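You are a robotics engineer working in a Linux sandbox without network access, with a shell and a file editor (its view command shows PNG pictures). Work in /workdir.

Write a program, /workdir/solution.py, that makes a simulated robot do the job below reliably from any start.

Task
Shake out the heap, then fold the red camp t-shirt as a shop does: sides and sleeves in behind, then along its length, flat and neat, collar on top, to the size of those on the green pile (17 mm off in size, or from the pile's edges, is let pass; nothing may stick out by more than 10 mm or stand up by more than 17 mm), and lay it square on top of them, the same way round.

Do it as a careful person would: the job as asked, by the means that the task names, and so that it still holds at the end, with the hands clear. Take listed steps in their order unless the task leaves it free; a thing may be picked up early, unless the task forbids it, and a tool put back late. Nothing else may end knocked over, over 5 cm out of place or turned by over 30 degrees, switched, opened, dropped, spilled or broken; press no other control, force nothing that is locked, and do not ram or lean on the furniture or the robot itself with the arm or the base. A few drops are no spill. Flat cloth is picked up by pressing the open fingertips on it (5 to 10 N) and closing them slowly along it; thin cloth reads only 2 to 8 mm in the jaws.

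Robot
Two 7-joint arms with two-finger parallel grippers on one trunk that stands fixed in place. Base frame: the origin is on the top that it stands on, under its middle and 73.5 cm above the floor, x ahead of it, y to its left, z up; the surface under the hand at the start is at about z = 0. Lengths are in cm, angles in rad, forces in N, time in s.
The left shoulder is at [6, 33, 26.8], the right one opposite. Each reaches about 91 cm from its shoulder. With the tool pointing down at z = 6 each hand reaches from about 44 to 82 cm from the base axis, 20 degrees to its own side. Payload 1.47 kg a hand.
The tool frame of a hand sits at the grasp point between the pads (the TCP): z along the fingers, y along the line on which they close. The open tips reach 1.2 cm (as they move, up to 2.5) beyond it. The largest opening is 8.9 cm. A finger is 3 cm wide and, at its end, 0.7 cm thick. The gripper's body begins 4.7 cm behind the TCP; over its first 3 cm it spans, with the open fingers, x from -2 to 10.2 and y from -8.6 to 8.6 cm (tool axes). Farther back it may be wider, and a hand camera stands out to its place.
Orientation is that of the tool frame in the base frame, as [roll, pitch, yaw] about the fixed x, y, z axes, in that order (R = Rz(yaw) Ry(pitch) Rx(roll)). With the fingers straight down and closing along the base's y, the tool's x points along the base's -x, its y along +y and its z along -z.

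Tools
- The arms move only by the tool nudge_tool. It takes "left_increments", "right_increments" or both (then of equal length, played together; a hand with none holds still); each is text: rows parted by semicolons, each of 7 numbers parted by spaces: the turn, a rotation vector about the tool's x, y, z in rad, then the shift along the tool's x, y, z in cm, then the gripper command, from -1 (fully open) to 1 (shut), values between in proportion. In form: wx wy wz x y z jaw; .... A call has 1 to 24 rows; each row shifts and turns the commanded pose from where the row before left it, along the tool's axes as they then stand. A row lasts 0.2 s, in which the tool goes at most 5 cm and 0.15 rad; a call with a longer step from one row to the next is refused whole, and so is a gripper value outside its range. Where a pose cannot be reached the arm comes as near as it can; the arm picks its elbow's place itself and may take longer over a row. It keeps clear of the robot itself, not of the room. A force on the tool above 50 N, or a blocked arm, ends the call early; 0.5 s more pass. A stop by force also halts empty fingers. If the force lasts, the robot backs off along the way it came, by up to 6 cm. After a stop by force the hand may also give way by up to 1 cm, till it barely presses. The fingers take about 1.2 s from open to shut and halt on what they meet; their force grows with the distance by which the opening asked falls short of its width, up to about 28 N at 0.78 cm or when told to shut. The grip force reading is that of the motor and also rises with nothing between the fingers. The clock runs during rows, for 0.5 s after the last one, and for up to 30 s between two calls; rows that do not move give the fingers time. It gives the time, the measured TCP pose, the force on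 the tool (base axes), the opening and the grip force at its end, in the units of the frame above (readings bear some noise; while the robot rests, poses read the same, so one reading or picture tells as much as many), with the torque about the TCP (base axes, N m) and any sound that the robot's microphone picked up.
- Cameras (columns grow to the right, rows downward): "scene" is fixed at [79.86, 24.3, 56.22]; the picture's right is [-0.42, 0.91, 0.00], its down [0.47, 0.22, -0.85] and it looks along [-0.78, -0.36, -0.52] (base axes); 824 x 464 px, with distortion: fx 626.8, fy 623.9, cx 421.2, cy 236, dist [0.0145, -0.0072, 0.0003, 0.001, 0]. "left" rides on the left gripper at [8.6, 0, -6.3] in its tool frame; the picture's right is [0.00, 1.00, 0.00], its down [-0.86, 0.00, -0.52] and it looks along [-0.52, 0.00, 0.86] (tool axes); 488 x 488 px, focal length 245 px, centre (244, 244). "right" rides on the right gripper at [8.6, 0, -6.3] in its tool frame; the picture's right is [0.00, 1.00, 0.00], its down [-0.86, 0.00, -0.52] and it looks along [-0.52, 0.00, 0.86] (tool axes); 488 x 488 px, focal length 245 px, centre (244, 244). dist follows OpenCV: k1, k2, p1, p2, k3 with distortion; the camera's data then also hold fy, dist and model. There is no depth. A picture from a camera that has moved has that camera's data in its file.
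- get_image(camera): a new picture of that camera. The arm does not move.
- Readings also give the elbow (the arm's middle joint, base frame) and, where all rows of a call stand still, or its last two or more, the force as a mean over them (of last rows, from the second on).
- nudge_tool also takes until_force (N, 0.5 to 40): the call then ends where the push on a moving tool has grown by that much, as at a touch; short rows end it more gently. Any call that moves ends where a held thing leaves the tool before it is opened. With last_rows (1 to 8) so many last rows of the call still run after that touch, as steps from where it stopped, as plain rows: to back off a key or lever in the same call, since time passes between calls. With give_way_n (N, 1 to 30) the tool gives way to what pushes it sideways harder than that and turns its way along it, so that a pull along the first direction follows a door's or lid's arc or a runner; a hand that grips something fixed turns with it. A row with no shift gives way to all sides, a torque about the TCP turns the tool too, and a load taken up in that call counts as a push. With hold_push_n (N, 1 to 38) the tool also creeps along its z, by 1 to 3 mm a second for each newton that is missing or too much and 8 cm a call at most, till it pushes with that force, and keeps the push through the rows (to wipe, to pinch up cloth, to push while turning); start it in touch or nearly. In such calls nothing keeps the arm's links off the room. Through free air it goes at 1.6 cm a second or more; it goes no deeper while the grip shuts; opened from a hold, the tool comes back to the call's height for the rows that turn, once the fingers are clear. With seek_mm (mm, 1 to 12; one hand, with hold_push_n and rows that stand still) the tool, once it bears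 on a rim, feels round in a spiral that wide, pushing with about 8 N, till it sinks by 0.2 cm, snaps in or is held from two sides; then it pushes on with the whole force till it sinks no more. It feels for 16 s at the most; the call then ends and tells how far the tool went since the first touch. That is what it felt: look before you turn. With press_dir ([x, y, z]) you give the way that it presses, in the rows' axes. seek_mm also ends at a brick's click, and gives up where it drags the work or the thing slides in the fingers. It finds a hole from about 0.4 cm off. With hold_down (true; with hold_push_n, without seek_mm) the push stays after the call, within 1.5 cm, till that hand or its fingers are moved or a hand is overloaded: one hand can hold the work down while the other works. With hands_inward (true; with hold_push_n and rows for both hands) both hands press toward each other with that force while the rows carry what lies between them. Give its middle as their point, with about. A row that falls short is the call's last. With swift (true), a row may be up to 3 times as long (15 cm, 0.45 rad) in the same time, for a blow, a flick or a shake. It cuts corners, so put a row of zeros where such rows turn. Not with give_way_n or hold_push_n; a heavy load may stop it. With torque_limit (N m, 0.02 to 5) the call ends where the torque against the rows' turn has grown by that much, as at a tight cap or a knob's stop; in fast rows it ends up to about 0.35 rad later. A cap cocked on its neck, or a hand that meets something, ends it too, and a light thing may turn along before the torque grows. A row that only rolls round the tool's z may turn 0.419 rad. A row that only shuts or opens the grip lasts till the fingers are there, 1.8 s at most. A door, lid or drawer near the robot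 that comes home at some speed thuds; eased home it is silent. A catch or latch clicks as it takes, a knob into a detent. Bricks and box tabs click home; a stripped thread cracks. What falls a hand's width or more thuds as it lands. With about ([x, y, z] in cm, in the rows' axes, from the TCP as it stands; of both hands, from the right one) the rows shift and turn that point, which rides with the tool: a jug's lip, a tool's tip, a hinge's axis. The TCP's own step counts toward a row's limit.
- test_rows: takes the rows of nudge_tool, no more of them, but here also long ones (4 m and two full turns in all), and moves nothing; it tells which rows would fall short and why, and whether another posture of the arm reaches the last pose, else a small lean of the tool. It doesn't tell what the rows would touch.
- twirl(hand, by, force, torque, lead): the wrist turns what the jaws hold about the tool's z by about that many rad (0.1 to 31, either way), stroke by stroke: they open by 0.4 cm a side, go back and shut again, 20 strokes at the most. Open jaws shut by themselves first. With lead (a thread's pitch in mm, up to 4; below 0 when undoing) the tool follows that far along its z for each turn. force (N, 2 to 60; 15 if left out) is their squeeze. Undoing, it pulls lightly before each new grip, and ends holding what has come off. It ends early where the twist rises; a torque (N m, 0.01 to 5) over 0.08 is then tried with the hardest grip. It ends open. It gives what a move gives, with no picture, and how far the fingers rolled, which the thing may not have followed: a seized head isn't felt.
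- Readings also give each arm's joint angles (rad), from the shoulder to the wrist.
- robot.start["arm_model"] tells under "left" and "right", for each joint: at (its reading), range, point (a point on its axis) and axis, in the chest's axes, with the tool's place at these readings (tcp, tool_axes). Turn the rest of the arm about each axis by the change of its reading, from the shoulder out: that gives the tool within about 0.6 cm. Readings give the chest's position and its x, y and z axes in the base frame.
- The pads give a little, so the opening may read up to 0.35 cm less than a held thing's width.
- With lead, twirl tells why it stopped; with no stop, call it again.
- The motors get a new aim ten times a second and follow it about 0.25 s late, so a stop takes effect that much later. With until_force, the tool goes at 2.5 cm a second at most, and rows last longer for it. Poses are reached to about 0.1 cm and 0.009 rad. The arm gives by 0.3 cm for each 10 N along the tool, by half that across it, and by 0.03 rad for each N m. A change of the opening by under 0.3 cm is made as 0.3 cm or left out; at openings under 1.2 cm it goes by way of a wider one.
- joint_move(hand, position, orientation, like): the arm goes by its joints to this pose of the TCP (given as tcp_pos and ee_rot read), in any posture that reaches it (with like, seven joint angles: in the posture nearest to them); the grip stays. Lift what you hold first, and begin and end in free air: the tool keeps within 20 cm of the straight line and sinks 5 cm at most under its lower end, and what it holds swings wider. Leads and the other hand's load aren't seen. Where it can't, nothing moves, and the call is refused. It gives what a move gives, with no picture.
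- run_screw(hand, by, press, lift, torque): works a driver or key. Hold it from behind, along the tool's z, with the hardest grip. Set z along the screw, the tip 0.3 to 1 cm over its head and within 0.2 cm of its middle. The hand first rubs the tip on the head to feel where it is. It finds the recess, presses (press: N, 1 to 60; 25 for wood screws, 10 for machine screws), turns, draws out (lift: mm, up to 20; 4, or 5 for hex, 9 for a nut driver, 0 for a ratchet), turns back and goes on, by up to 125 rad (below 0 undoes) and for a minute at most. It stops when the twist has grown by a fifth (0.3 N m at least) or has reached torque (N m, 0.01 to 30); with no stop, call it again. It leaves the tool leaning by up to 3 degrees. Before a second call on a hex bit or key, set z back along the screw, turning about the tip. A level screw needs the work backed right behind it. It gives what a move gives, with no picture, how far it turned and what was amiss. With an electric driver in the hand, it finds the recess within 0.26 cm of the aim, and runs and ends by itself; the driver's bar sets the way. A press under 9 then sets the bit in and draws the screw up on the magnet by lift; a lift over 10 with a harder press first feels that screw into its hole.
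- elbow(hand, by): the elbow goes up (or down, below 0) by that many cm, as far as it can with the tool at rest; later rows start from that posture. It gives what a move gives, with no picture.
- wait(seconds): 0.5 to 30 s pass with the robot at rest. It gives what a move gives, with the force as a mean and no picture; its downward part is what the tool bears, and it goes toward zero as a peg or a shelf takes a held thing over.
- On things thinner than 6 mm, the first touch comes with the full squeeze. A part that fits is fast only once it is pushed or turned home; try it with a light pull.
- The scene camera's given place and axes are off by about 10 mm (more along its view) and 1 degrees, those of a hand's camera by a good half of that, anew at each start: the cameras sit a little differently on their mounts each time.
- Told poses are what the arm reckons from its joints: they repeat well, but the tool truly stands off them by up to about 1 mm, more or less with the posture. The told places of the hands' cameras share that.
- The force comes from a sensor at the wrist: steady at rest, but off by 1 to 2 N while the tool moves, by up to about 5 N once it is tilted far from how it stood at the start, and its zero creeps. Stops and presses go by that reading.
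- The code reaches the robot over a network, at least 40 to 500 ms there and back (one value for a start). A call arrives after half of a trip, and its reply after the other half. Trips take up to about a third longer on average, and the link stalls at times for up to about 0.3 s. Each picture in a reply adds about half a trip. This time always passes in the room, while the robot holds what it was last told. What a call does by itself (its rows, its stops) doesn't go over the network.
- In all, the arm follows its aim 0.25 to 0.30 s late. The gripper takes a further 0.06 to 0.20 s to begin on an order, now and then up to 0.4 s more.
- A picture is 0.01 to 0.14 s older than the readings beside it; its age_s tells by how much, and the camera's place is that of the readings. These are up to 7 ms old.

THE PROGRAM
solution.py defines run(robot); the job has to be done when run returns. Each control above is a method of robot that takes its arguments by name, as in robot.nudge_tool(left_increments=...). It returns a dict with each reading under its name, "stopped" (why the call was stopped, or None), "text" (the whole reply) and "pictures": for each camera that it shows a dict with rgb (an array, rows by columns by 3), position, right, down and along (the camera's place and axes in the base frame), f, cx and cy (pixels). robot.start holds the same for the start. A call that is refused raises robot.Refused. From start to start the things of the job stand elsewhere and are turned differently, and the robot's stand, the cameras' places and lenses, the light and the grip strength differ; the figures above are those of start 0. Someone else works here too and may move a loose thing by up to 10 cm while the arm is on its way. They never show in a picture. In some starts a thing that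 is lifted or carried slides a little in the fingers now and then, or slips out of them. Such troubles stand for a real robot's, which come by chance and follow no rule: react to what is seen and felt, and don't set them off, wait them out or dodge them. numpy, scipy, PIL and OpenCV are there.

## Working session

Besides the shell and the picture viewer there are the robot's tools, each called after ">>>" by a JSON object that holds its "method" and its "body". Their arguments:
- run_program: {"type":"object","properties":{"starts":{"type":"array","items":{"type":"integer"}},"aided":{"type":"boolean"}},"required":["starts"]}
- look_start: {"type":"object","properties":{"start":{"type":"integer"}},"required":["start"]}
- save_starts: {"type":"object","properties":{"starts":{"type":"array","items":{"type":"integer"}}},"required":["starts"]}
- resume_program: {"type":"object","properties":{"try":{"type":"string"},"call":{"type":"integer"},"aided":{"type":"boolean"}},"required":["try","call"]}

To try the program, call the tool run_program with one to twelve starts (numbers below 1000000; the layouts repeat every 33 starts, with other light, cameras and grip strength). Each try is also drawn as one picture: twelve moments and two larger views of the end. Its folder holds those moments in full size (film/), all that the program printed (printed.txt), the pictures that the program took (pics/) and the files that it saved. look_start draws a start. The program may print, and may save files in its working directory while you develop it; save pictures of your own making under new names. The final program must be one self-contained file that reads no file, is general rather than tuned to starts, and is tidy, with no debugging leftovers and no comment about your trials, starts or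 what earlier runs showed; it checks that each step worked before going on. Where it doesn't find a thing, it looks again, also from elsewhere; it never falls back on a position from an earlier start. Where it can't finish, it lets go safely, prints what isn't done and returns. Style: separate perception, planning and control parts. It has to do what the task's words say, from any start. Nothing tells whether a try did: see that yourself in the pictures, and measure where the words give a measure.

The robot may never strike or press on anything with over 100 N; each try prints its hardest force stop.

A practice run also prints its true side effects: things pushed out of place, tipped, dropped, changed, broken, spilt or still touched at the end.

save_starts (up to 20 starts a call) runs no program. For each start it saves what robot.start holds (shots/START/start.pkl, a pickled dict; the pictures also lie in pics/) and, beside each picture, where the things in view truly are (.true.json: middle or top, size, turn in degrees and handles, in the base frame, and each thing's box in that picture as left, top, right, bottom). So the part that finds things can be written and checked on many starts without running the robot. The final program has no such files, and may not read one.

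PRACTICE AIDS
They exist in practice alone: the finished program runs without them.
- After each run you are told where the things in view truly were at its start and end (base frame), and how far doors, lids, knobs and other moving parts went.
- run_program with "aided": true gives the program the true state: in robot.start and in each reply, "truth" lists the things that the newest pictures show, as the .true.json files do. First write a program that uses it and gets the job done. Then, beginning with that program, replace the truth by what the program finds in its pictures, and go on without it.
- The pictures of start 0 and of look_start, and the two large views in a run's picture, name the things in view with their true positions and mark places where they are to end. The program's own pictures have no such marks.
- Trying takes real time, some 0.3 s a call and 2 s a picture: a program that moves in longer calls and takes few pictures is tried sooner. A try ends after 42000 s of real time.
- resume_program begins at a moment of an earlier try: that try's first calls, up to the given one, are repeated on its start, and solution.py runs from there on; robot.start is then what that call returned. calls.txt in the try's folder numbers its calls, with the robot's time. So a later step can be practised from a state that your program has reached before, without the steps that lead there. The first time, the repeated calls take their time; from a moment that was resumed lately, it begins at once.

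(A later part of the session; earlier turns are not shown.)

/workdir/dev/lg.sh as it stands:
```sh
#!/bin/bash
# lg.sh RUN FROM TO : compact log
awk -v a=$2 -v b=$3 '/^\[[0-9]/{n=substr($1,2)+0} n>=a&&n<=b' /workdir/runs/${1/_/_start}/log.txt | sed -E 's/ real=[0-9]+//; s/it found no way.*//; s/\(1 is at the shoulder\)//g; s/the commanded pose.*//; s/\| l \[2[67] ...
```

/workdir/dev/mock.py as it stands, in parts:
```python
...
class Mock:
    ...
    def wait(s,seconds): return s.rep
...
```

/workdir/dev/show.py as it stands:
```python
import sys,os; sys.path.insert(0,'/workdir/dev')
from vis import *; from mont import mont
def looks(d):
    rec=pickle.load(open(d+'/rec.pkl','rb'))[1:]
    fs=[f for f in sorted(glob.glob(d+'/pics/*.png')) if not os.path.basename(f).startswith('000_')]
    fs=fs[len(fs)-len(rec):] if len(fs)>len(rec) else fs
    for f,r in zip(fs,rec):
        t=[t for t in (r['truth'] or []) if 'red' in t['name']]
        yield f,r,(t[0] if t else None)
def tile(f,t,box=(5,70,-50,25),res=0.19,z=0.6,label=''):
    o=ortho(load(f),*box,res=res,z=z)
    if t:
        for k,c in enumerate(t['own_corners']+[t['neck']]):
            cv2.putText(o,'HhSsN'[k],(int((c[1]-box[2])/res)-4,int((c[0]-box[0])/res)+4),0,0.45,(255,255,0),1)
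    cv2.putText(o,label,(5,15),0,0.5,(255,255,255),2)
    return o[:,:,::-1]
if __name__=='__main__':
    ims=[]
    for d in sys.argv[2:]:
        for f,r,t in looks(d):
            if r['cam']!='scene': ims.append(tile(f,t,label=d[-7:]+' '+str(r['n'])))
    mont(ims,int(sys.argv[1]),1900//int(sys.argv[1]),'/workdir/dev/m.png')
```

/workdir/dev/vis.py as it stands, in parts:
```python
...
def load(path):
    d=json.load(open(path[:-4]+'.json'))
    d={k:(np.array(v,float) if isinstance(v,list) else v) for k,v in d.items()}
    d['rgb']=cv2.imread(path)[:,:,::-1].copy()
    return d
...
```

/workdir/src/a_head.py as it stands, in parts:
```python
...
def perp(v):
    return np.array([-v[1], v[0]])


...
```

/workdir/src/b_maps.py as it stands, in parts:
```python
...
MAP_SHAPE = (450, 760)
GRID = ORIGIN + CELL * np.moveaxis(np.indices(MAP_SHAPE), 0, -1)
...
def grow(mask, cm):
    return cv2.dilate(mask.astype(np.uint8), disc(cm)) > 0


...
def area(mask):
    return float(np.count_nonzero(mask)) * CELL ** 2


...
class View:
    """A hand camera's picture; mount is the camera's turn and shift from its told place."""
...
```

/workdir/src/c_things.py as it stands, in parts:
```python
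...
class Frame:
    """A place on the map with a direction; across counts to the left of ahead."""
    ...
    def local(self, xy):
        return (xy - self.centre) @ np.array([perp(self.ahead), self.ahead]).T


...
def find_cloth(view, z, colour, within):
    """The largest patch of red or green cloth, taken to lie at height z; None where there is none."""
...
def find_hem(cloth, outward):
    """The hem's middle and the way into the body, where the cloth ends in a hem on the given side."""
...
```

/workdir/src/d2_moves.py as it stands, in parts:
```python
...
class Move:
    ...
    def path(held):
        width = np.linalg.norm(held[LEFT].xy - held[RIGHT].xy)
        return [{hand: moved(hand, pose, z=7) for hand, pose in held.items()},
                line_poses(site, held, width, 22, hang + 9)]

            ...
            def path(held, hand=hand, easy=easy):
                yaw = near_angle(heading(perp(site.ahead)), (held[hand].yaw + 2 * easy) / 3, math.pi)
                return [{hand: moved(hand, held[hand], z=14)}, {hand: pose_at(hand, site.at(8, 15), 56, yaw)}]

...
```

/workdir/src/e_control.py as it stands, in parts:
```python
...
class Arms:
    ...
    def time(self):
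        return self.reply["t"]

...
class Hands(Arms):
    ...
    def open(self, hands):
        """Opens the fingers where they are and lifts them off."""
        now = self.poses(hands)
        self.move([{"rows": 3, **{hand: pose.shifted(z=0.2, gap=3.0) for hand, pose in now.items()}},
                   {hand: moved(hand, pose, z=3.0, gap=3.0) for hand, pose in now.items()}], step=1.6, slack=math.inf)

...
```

View /workdir/dev/m.png

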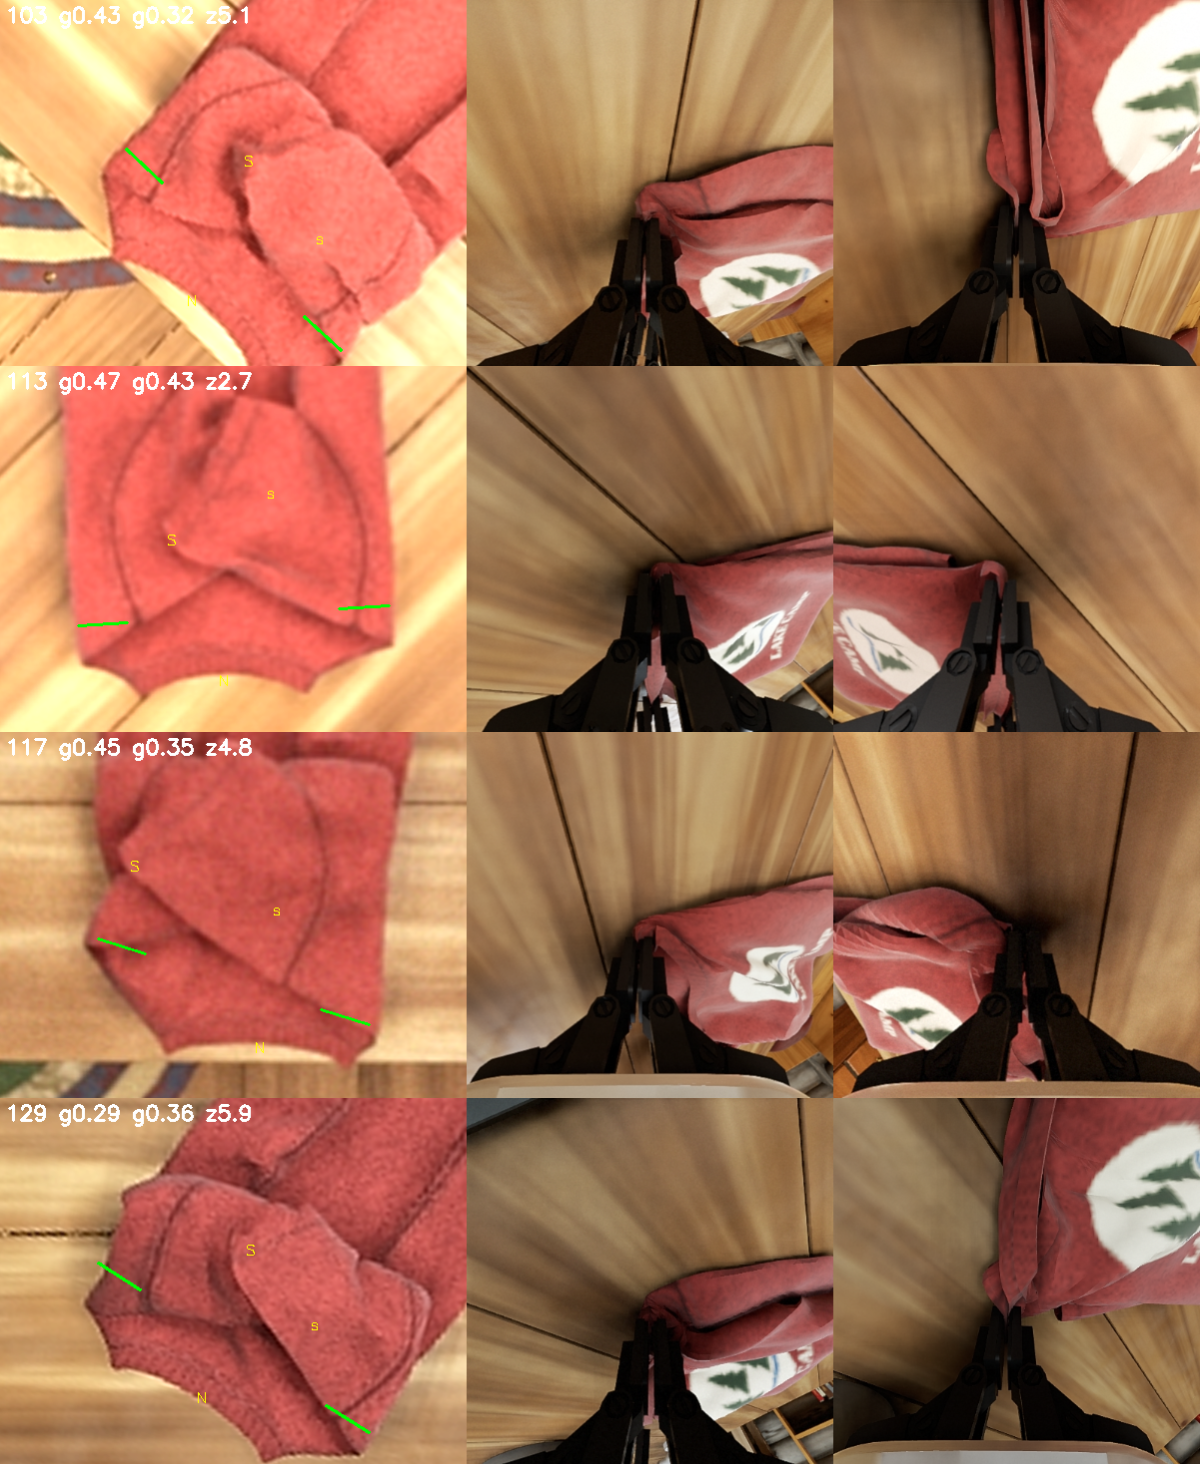

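```bash
cd /workdir && cat > solution.py <<'EOF'
import time
def run(robot):
    a=time.time(); robot.wait(seconds=5); print(time.strftime("%H:%M:%S",time.gmtime(a)),round(time.time()-a))
EOF
```

```text
(no output)
```

>>> {"method": "run_program", "body": {"starts": [101,103], "aided": true}}

```text
start 101: the program ran to its end; ended at 6 s after 1 calls; force stops 0; side effects: none; picture: runs/039_start101/film.png
truly, at the start (base frame, cm): red camp t-shirt middle [24.4, 7.3, 2.9], its own corners (two of the hem, then the upper outer ends) [[18.7, 8.7, 0.1], [25.0, 9.8, 0.1], [31.5, 12.6, 0.2], [18.6, 2.6, 0.1]], the middle of its top edge [30.3, 8.2, 1.7], 21% lying open; folded green t-shirt middle [34.3, 51.2, 4.0], turned 71.0 degrees; folded green t-shirt middle [34.4, 50.6, 1.9], turned 68.0 degrees; shirt board middle [34.4, 50.8, 0.5], turned 69.0 degrees
truly, at the end (base frame, cm): red camp t-shirt middle [24.4, 7.3, 2.9], its own corners (two of the hem, then the upper outer ends) [[18.7, 8.7, 0.1], [25.0, 9.8, 0.1], [31.5, 12.6, 0.2], [18.6, 2.6, 0.1]], the middle of its top edge [30.3, 8.2, 1.7], 21% lying open; folded green t-shirt middle [34.3, 51.2, 4.0], turned 71.0 degrees; folded green t-shirt middle [34.4, 50.6, 1.9], turned 68.0 degrees; shirt board middle [34.4, 50.8, 0.5], turned 69.0 degrees
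05:21:57 4

start 103: the program ran to its end; ended at 6 s after 1 calls; force stops 0; side effects: none; picture: runs/039_start103/film.png
truly, at the start (base frame, cm): red camp t-shirt middle [22.4, -2.4, 2.9], its own corners (two of the hem, then the upper outer ends) [[22.7, 3.5, 0.1], [25.0, -2.5, 0.1], [28.9, -8.3, 0.2], [16.6, 2.5, 0.1]], the middle of its top edge [24.4, -7.9, 1.7], 21% lying open; folded green t-shirt middle [53.6, 28.0, 4.0], turned 67.0 degrees; folded green t-shirt middle [53.6, 27.6, 1.9], turned 64.0 degrees; shirt board middle [53.8, 27.6, 0.5], turned 66.0 degrees
truly, at the end (base frame, cm): red camp t-shirt middle [22.4, -2.4, 2.9], its own corners (two of the hem, then the upper outer ends) [[22.7, 3.5, 0.1], [25.0, -2.5, 0.1], [28.9, -8.3, 0.2], [16.6, 2.5, 0.1]], the middle of its top edge [24.4, -7.9, 1.7], 21% lying open; folded green t-shirt middle [53.6, 28.0, 4.0], turned 67.0 degrees; folded green t-shirt middle [53.6, 27.6, 1.9], turned 64.0 degrees; shirt board middle [53.8, 27.6, 0.5], turned 66.0 degrees
05:21:57 4
```

>>> {"method": "run_program", "body": {"starts": [111,113], "aided": true}}

```text
start 111: the program ran to its end; ended at 6 s after 1 calls; force stops 0; side effects: none; picture: runs/040_start111/film.png
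truly, at the start (base frame, cm): red camp t-shirt middle [30.2, -16.5, 2.9], its own corners (two of the hem, then the upper outer ends) [[25.1, -13.6, 0.1], [31.4, -14.2, 0.1], [38.4, -13.4, 0.2], [23.2, -19.4, 0.1]], the middle of its top edge [36.0, -17.3, 1.7], 21% lying open; folded green t-shirt middle [31.6, 12.1, 4.0], turned 112.0 degrees; folded green t-shirt middle [31.9, 11.8, 1.9], turned 110.0 degrees; shirt board middle [32.0, 11.9, 0.5], turned 111.0 degrees
truly, at the end (base frame, cm): red camp t-shirt middle [30.2, -16.5, 2.9], its own corners (two of the hem, then the upper outer ends) [[25.1, -13.6, 0.1], [31.4, -14.2, 0.1], [38.4, -13.4, 0.2], [23.2, -19.4, 0.1]], the middle of its top edge [36.0, -17.3, 1.7], 21% lying open; folded green t-shirt middle [31.6, 12.1, 4.0], turned 112.0 degrees; folded green t-shirt middle [31.9, 11.8, 1.9], turned 110.0 degrees; shirt board middle [32.0, 11.9, 0.5], turned 111.0 degrees
05:22:24 4

start 113: the program ran to its end; ended at 6 s after 1 calls; force stops 0; side effects: none; picture: runs/040_start113/film.png
truly, at the start (base frame, cm): red camp t-shirt middle [37.1, 2.9, 2.9], its own corners (two of the hem, then the upper outer ends) [[31.3, 3.6, 0.1], [37.4, 5.5, 0.1], [43.5, 9.0, 0.1], [31.9, -2.5, 0.1]], the middle of its top edge [42.8, 4.5, 1.7], 21% lying open; folded green t-shirt middle [24.9, 25.0, 4.0], turned 148.0 degrees; folded green t-shirt middle [25.6, 24.4, 1.9], turned 145.0 degrees; shirt board middle [25.3, 25.1, 0.5], turned 147.0 degrees
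truly, at the end (base frame, cm): red camp t-shirt middle [37.1, 2.9, 2.9], its own corners (two of the hem, then the upper outer ends) [[31.3, 3.6, 0.1], [37.4, 5.5, 0.1], [43.5, 9.0, 0.1], [31.9, -2.5, 0.1]], the middle of its top edge [42.8, 4.5, 1.7], 21% lying open; folded green t-shirt middle [24.9, 25.0, 4.0], turned 148.0 degrees; folded green t-shirt middle [25.6, 24.4, 1.9], turned 145.0 degrees; shirt board middle [25.3, 25.1, 0.5], turned 147.0 degrees
05:22:24 4
```

```bash
cd /workdir && W=230 dev/lg.sh 038_111 30 46; echo; W=230 dev/lg.sh 038_114 148 158; python3 dev/sv.py 6 038_111:20:50 038_114:10:160 038_103:10:145
```

```text
[30] release/release t=62.5 | r [30.9,-63.9,7.4] F[0.0,0.2,-0.2] g1.98 e52 j-1.7,-1.9 
[31] travel/raise_elbows t=63.7 | r [30.9,-63.9,7.5] F[0.6,0.1,0.1] g1.98 e55 j-1.8,-2.2 
[32] look/travel t=64.9 | r [30.9,-63.8,18.4] F[-0.2,-0.3,0.0] g1.98 e55 j-1.1,-2.1 
[33] travel/swing t=67.7 | r [23.1,-37.0,49.9] F[0.2,-0.1,-0.2] g1.98 e48 j0.0,-0.3 
[34] look right seek/look [[[33.4, -56.1, 1.3], [24.1, -39.6, 0.2], [32.9, -31.3, 0.1], [31.9, -44.1, 0.1]], [40.8, -30.1, 0.6], 0.34, 5.0]
[35] travel/swing t=70.5 | r [30.7,-24.4,18.5] F[0.0,0.3,0.0] g1.98 e50 j0.5,1.1 
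[36] test take/can_reach
[37] take/take t=72.4 | r [30.8,-24.5,3.7] F[0.1,-0.2,0.5] g3.95 e56 j0.8,1.1 
[38] take/take t=75.4 | r [30.8,-23.9,2.8] F[1.4,-1.0,5.7] g0.65 e56 j0.8,1.2 
[39] trail/carry t=79.0 | r [30.0,-25.3,58.2] F[-0.2,-0.2,-0.4] g0.61 e56 j0.4,1.6 
[40] shake/carry t=81.7 | r [30.0,-25.2,58.2] F[0.0,0.1,-0.5] g0.61 e56 j0.4,1.6 
[41] trail/carry t=87.0 | r [30.9,-60.8,4.4] F[0.0,0.6,1.1] g0.61 e56 j-0.1,0.7 
[42] travel/swing t=90.8 | l [21.6,-19.3,41.9] F[0.7,0.6,-0.1] g8.89 e54 j0.0,1.4 | r [30.9,-60.8,4.4] F[-0.1,0.3,1.0] g0.61 e56 j-0.1,0.7 
[43] look left take_far_tip/look [[[20.0, -26.5, 0.2], [41.7, -36.6, 0.6], [29.4, -61.0, 1.8], [38.5, -37.0, 0.9]], [38.1, -62.0, 0.4], 0.46, 4.0]
[-] REFUSED joint_move travel/swing left [21, -28, 18] 
[-] REFUSED joint_move travel/swing left [21, -28, 18] 
[-] REFUSED joint_move travel/swing left [21, -28, 18] 
[-] REFUSED joint_move travel/swing left [21, -28, 18] 
[-] REFUSED joint_move travel/swing left [21, -28, 18] 
[-] REFUSED joint_move travel/swing left [21, -28, 18] 
[-] REFUSED joint_move travel/swing left [21, -28, 18] 
[-] REFUSED joint_move travel/swing left [21, -28, 18] 
[-] REFUSED joint_move travel/swing left [21, -28, 18] 
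## Starting again: the arms do not reach
[44] put_down/open t=94.0 | l [21.6,-19.3,41.9] F[0.5,0.5,-0.2] g8.89 e54 j0.0,1.4 | r [30.9,-60.8,7.5] F[-0.1,-0.2,0.2] g3.0 e56 j-0.1,0.7 
[45] put_down/travel t=95.2 | l [21.6,-19.3,41.9] F[0.6,0.5,-0.1] g8.89 e54 j0.0,1.4 | r [31.0,-60.8,18.5] F[0.2,-0.1,0.1] g3.0 e56 j-0.1,0.8 
[46] travel/swing t=98.3 | r [31.0,-60.8,18.5] F[-0.1,0.3,-0.3] g3.0 e56 j-0.1,0.8 

[148] trail/carry t=299.2 | r [41.1,-23.3,58.2] F[-0.3,-0.3,-0.8] g0.36 e56 j0.3,1.8 
[149] shake/carry t=302.3 | r [41.1,-23.3,58.3] F[-0.3,-0.3,-0.5] g0.36 e56 j0.3,1.8 
[150] trail/carry t=308.4 | r [45.0,-58.7,4.5] F[-0.3,-0.2,0.2] g0.36 e53 j-0.2,0.8 
[151] travel/swing t=311.7 | l [31.1,-16.5,41.8] F[-0.1,-0.4,1.2] g2.01 e54 j-0.3,1.2 | r [45.0,-58.7,4.5] F[-0.1,-0.2,0.0] g0.36 e53 j-0.2,0.8 
[152] look left take_far_tip/look [[[42.6, -47.6, 0.2], [44.9, -60.5, 1.8], [46.1, -26.1, 2.1], [44.6, -58.6, 0.3]], [49.5, -35.1, 0.2], 0.27, 8.5]
[153] travel/swing t=314.2 | l [47.3,-41.9,17.7] F[0.6,-0.7,3.3] g2.01 e37 j0.0,0.0 | r [45.0,-58.7,4.5] F[-0.2,-0.5,0.2] g0.36 e53 j-0.2,0.8 
[154] test take/can_reach
[155] take/take t=316.2 | l [47.1,-41.8,3.5] F[-0.1,1.2,12.6] g4.0 e26 j-0.0,0.1 | r [45.0,-58.7,4.5] F[-0.3,-0.3,0.5] g0.36 e53 j-0.2,0.8 
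## Starting again: a finger has met something hard
[156] put_down/open t=319.4 | l [47.1,-41.8,3.5] F[-0.2,1.3,13.0] g4.0 e26 j-0.0,0.1 | r [45.0,-58.8,7.3] F[-0.4,-0.4,-0.2] g2.96 e54 j-0.2,0.9 
[157] put_down/travel t=321.5 | l [47.0,-41.9,15.9] F[0.8,-0.7,4.4] g3.96 e36 j-0.0,0.1 | r [45.0,-58.7,18.5] F[-0.1,-0.6,-0.1] g2.96 e56 j-0.2,0.9 
[158] travel/swing t=323.4 | l [47.0,-41.9,15.9] F[0.9,-0.6,4.4] g3.96 e36 j-0.0,0.1 
```

View /workdir/dev/m.png

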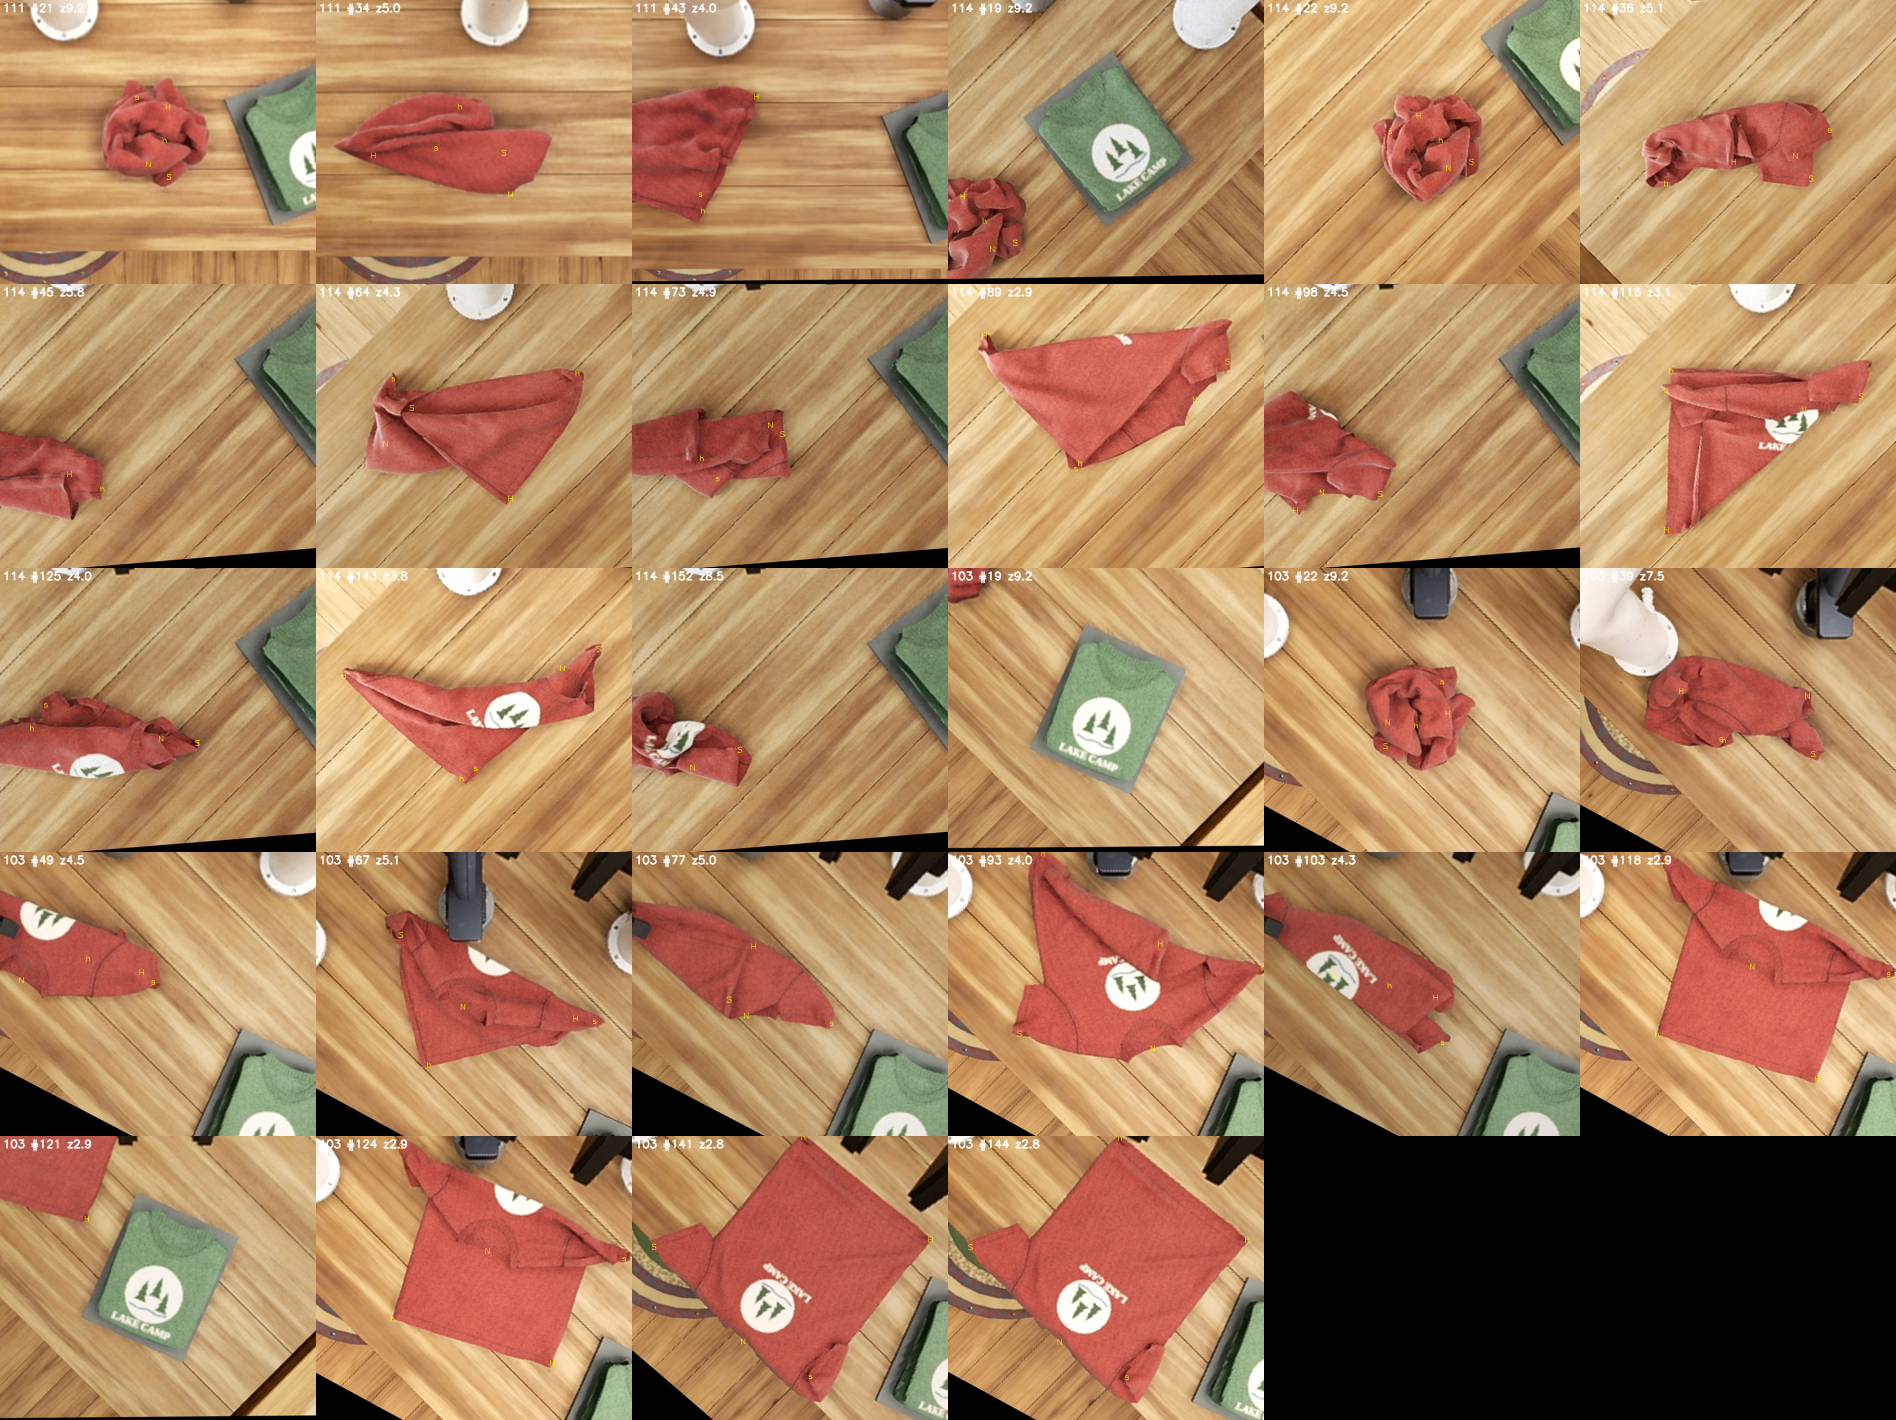

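```bash
cd /workdir/dev && cat dr.py | head -30; cat > fb.py <<'EOF'
"drapes with a free hem on the far side: which side is up, and what the print tells"
import sys,re; sys.path.insert(0,'/workdir/dev')
from sh import *
out=[]
for d in sorted(sum((glob.glob('/workdir/runs/'+p) for p in sys.argv[1:]),[])):
    try: rec=pickle.load(open(d+'/rec.pkl','rb')); N=rec[0]['notes']; A=Frame(**N['airing']); T=np.unpackbits(N['table']).reshape(MAP_SHAPE)>0
    except Exception: continue
    last=None
    for f,r,t in looks(d):
        if not t or 'seek' not in r['tag'] or t['top_z']>6: continue
        C=np.array(t['own_corners'])[:,:2]
        if last is not None and np.abs(C-last).max()<0.5: continue
        if np.linalg.norm(C[0]-C[1])<24 or (C[0]+C[1]-C[2]-C[3])@A.ahead<20: continue
        v=View(r['cam'],load(f),N['mounts'][r['cam']]); c=find_cloth(v,0.6,'red',grow(T,6))
        if not c or not c.whole: continue
        h=find_hem(c,A.ahead)
        if not h: continue
        last=C; front=(C[0]-C[1])@perp(A.ahead)<0
        L=h.local(GRID[c.mask]); top=L[np.abs(L[:,0])<5,1].max(); P=h.local(GRID[c.printed])
        out.append((front,d[-12:],r['n'],f"len {top:.1f} print {area(c.printed):.0f}",f"at {np.percentile(P[:,1],[2,50,98]).round(1)}" if len(P)>20 else ""))
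for o in sorted(out): print(*o)
EOF
python3 fb.py '02[4-8]*' '03[1-8]*'
```

```text
"all airing drapes: perceived area, print, hem, against truth"
from sh import *
import re,ast,sys
ims=[]
for d in sorted(sum((glob.glob('/workdir/runs/'+p) for p in sys.argv[2:]),[])):
    rec=pickle.load(open(d+'/rec.pkl','rb')); N=rec[0]['notes']; M=N['mounts']
    table=np.unpackbits(N['table'])[:MAP_SHAPE[0]*MAP_SHAPE[1]].reshape(MAP_SHAPE)>0
    air=Frame(**N['airing'])
    lines=open(d+'/log.txt').read().split('\n')
    want=[]; state=0; last=None; src=None
    for l in lines:
        m=re.match(r'\[(\d+)\] (\S+)( \S+ (\S+))?',l)
        if not m: continue
        if m[2] in('take_sleeves/carry','take_far_tip/carry','take_hem/carry'): src=m[2][5:8]
        if m[2]=='drape/carry' and src!='hem': state=1; last=None; s0=src
        elif state and m[2]=='look' and 'seek' in l: last=int(m[1])
        elif state and last and (m[2] in('test',) or '/take' in m[2]): want.append((last,s0)); state=0
    L={r['n']:(f,r,t) for f,r,t in looks(d)}
    ns=sorted(L)
    for n,s0 in want:
        f,r,t=L[n]
        v=View(r['cam'],load(f),M[r['cam']]); c=find_cloth(v,0.6,'red',grow(table,6))
        if not c or not t: continue
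        hem=find_hem(c,air.ahead); C=np.array(t['own_corners'])[:,:2]; loc=air.local(C)
        deep=area(c.printed&(clearance(c.mask)>4))
        tag='hem' if hem else '   '
        side=''
        if hem: side='front' if loc[1,0]>loc[0,0] else 'BACK'
        print(d[-11:],n,s0,tag,f"area {area(c.mask):.0f} print {area(c.printed):.1f} deep {deep:.1f}",side)
        if (sys.argv[1]=='hem' and hem and not c.shows_front()) or (sys.argv[1]=='no' and not hem and not c.shows_front()): ims.append(top(v,t,d[-2:]+f' #{n} {side} {area(c.mask):.0f}'))
False /032_start51 88 len 35.8 print 0 
False /032_start58 83 len 31.2 print 0 
False /035_start84 92 len 32.2 print 0 
False /036_start64 60 len 38.8 print 0 
False /037_start70 65 len 34.2 print 0 
False /037_start78 78 len 31.6 print 0 
False /037_start84 128 len 30.3 print 0 
False /037_start86 82 len 32.1 print 0 
False /037_start91 79 len 31.7 print 9 at [29.2 30.1 30.7]
False /037_start96 82 len 31.3 print 0 
False 038_start103 118 len 29.9 print 23 at [25.7 27.5 29.1]
True /028_start14 65 len 29.8 print 0 
True /028_start18 116 len 31.3 print 0 
True /028_start20 50 len 30.3 print 71 at [21.5 26.  29.3]
True /028_start29 63 len 30.5 print 0 
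True /031_start35 60 len 30.5 print 0 
True /031_start58 108 len 31.5 print 6 at [21.3 21.7 22.2]
True /032_start34 81 len 30.3 print 0 
True /032_start36 60 len 31.3 print 6 at [21.1 21.7 22.3]
True /032_start38 81 len 30.3 print 0 
True /032_start39 79 len 30.7 print 0 
True /032_start43 60 len 30.6 print 0 
True /032_start62 81 len 30.8 print 1 at [20.9 21.1 21.2]
True /035_start67 81 len 30.0 print 0 
True /035_start68 60 len 30.8 print 25 at [21.  22.4 24.4]
True /035_start72 81 len 30.3 print 0 
True /035_start78 62 len 31.2 print 0 
True /035_start78 218 len 33.6 print 75 at [19.4 24.3 28.6]
True /035_start81 121 len 31.6 print 13 at [20.8 21.5 22.8]
True /035_start81 210 len 30.9 print 0 
True /035_start84 162 len 32.0 print 5 at [21.7 22.1 22.6]
True /035_start86 104 len 33.8 print 85 at [21.3 26.4 30.7]
True /035_start87 81 len 30.6 print 0 
True /035_start91 128 len 31.8 print 4 at [21.2 21.6 22. ]
True /035_start91 232 len 32.2 print 16 at [21.3 22.1 23.5]
True /035_start96 134 len 30.0 print 0 
True /035_start97 112 len 32.3 print 10 at [21.5 22.1 23.1]
True /036_start37 124 len 31.4 print 10 at [20.8 21.5 22.7]
True /036_start37 255 len 31.6 print 3 at [21.6 21.8 22.2]
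True /036_start41 108 len 31.4 print 2 at [21.1 21.4 21.7]
True /036_start43 186 len 25.9 print 0 
True /036_start45 83 len 29.9 print 0 
True /036_start45 217 len 31.8 print 3 at [21.6 21.9 22.4]
True /036_start50 81 len 29.5 print 0 
True /036_start50 250 len 31.1 print 2 at [21.5 21.7 22. ]
True /036_start54 63 len 31.5 print 82 at [22.1 26.9 30.7]
True /036_start54 197 len 31.4 print 9 at [21.4 21.9 22.6]
True /036_start54 328 len 31.9 print 19 at [21.1 22.1 23.5]
True /036_start55 237 len 31.6 print 13 at [21.9 22.8 24.7]
True /036_start58 111 len 31.9 print 9 at [21.4 22.  22.7]
True /036_start63 162 len 32.0 print 35 at [19.7 22.  24.2]
True /036_start63 285 len 31.1 print 0 
True /036_start64 128 len 30.2 print 0 
True /036_start64 233 len 29.9 print 0 
True /036_start65 114 len 34.0 print 55 at [21.9 25.5 29.4]
True /037_start67 342 len 30.8 print 0 
True /037_start68 79 len 30.5 print 4 at [20.8 21.1 21.5]
True /037_start68 153 len 30.4 print 1 at [20.4 20.6 20.8]
True /037_start68 263 len 32.5 print 91 at [22.1 27.3 31.7]
True /037_start70 114 len 31.9 print 8 at [21.5 22.  23.1]
True /037_start70 187 len 30.4 print 0 
True /037_start78 124 len 30.5 print 0 
True /037_start78 199 len 30.8 print 0 
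True /037_start78 368 len 29.8 print 0 
True /037_start80 106 len 30.1 print 0 
True /037_start80 180 len 30.4 print 0 
True /037_start80 388 len 30.5 print 0 
True /037_start84 174 len 30.7 print 0 
True /037_start84 248 len 30.6 print 0 
True /037_start86 129 len 30.4 print 0 
True /037_start86 201 len 30.0 print 0 
True /037_start86 313 len 30.2 print 0 
True /037_start86 389 len 30.5 print 0 
True /037_start87 107 len 30.4 print 0 
True /037_start87 180 len 30.4 print 0 
True /037_start87 339 len 30.8 print 0 
True /037_start87 415 len 30.2 print 0 
True /037_start91 125 len 30.1 print 0 
True /037_start91 199 len 30.3 print 0 
True /037_start96 129 len 31.6 print 14 at [21.  21.8 23.4]
True /037_start96 330 len 31.5 print 6 at [21.6 21.9 22.5]
True /037_start97 89 len 35.8 print 55 at [21.3 24.9 28.1]
True /037_start97 301 len 29.9 print 0 
True 038_start101 105 len 31.3 print 7 at [20.9 21.4 22.1]
True 038_start103 228 len 30.4 print 0 
True 038_start111 133 len 29.7 print 0 
True 038_start113 132 len 31.3 print 1 at [21.3 21.6 21.8]
True 038_start114 321 len 28.6 print 0 
True 038_start116 112 len 36.4 print 66 at [22.2 26.5 29.9]
True 038_start117 104 len 30.1 print 0 
True 038_start119 218 len 30.7 print 0 
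True 038_start120 109 len 31.2 print 0 
True 038_start124 164 len 30.4 print 0 
True 038_start129 110 len 30.4 print 0 
True 038_start130 106 len 30.7 print 0 
True s/028_start0 50 len 31.4 print 0 
True s/028_start1 63 len 29.8 print 0 
True s/028_start3 64 len 30.7 print 0 
True s/028_start6 63 len 42.4 print 84 at [21.8 27.5 32.6]
True s/028_start9 99 len 42.8 print 93 at [21.8 27.5 32.6]
```

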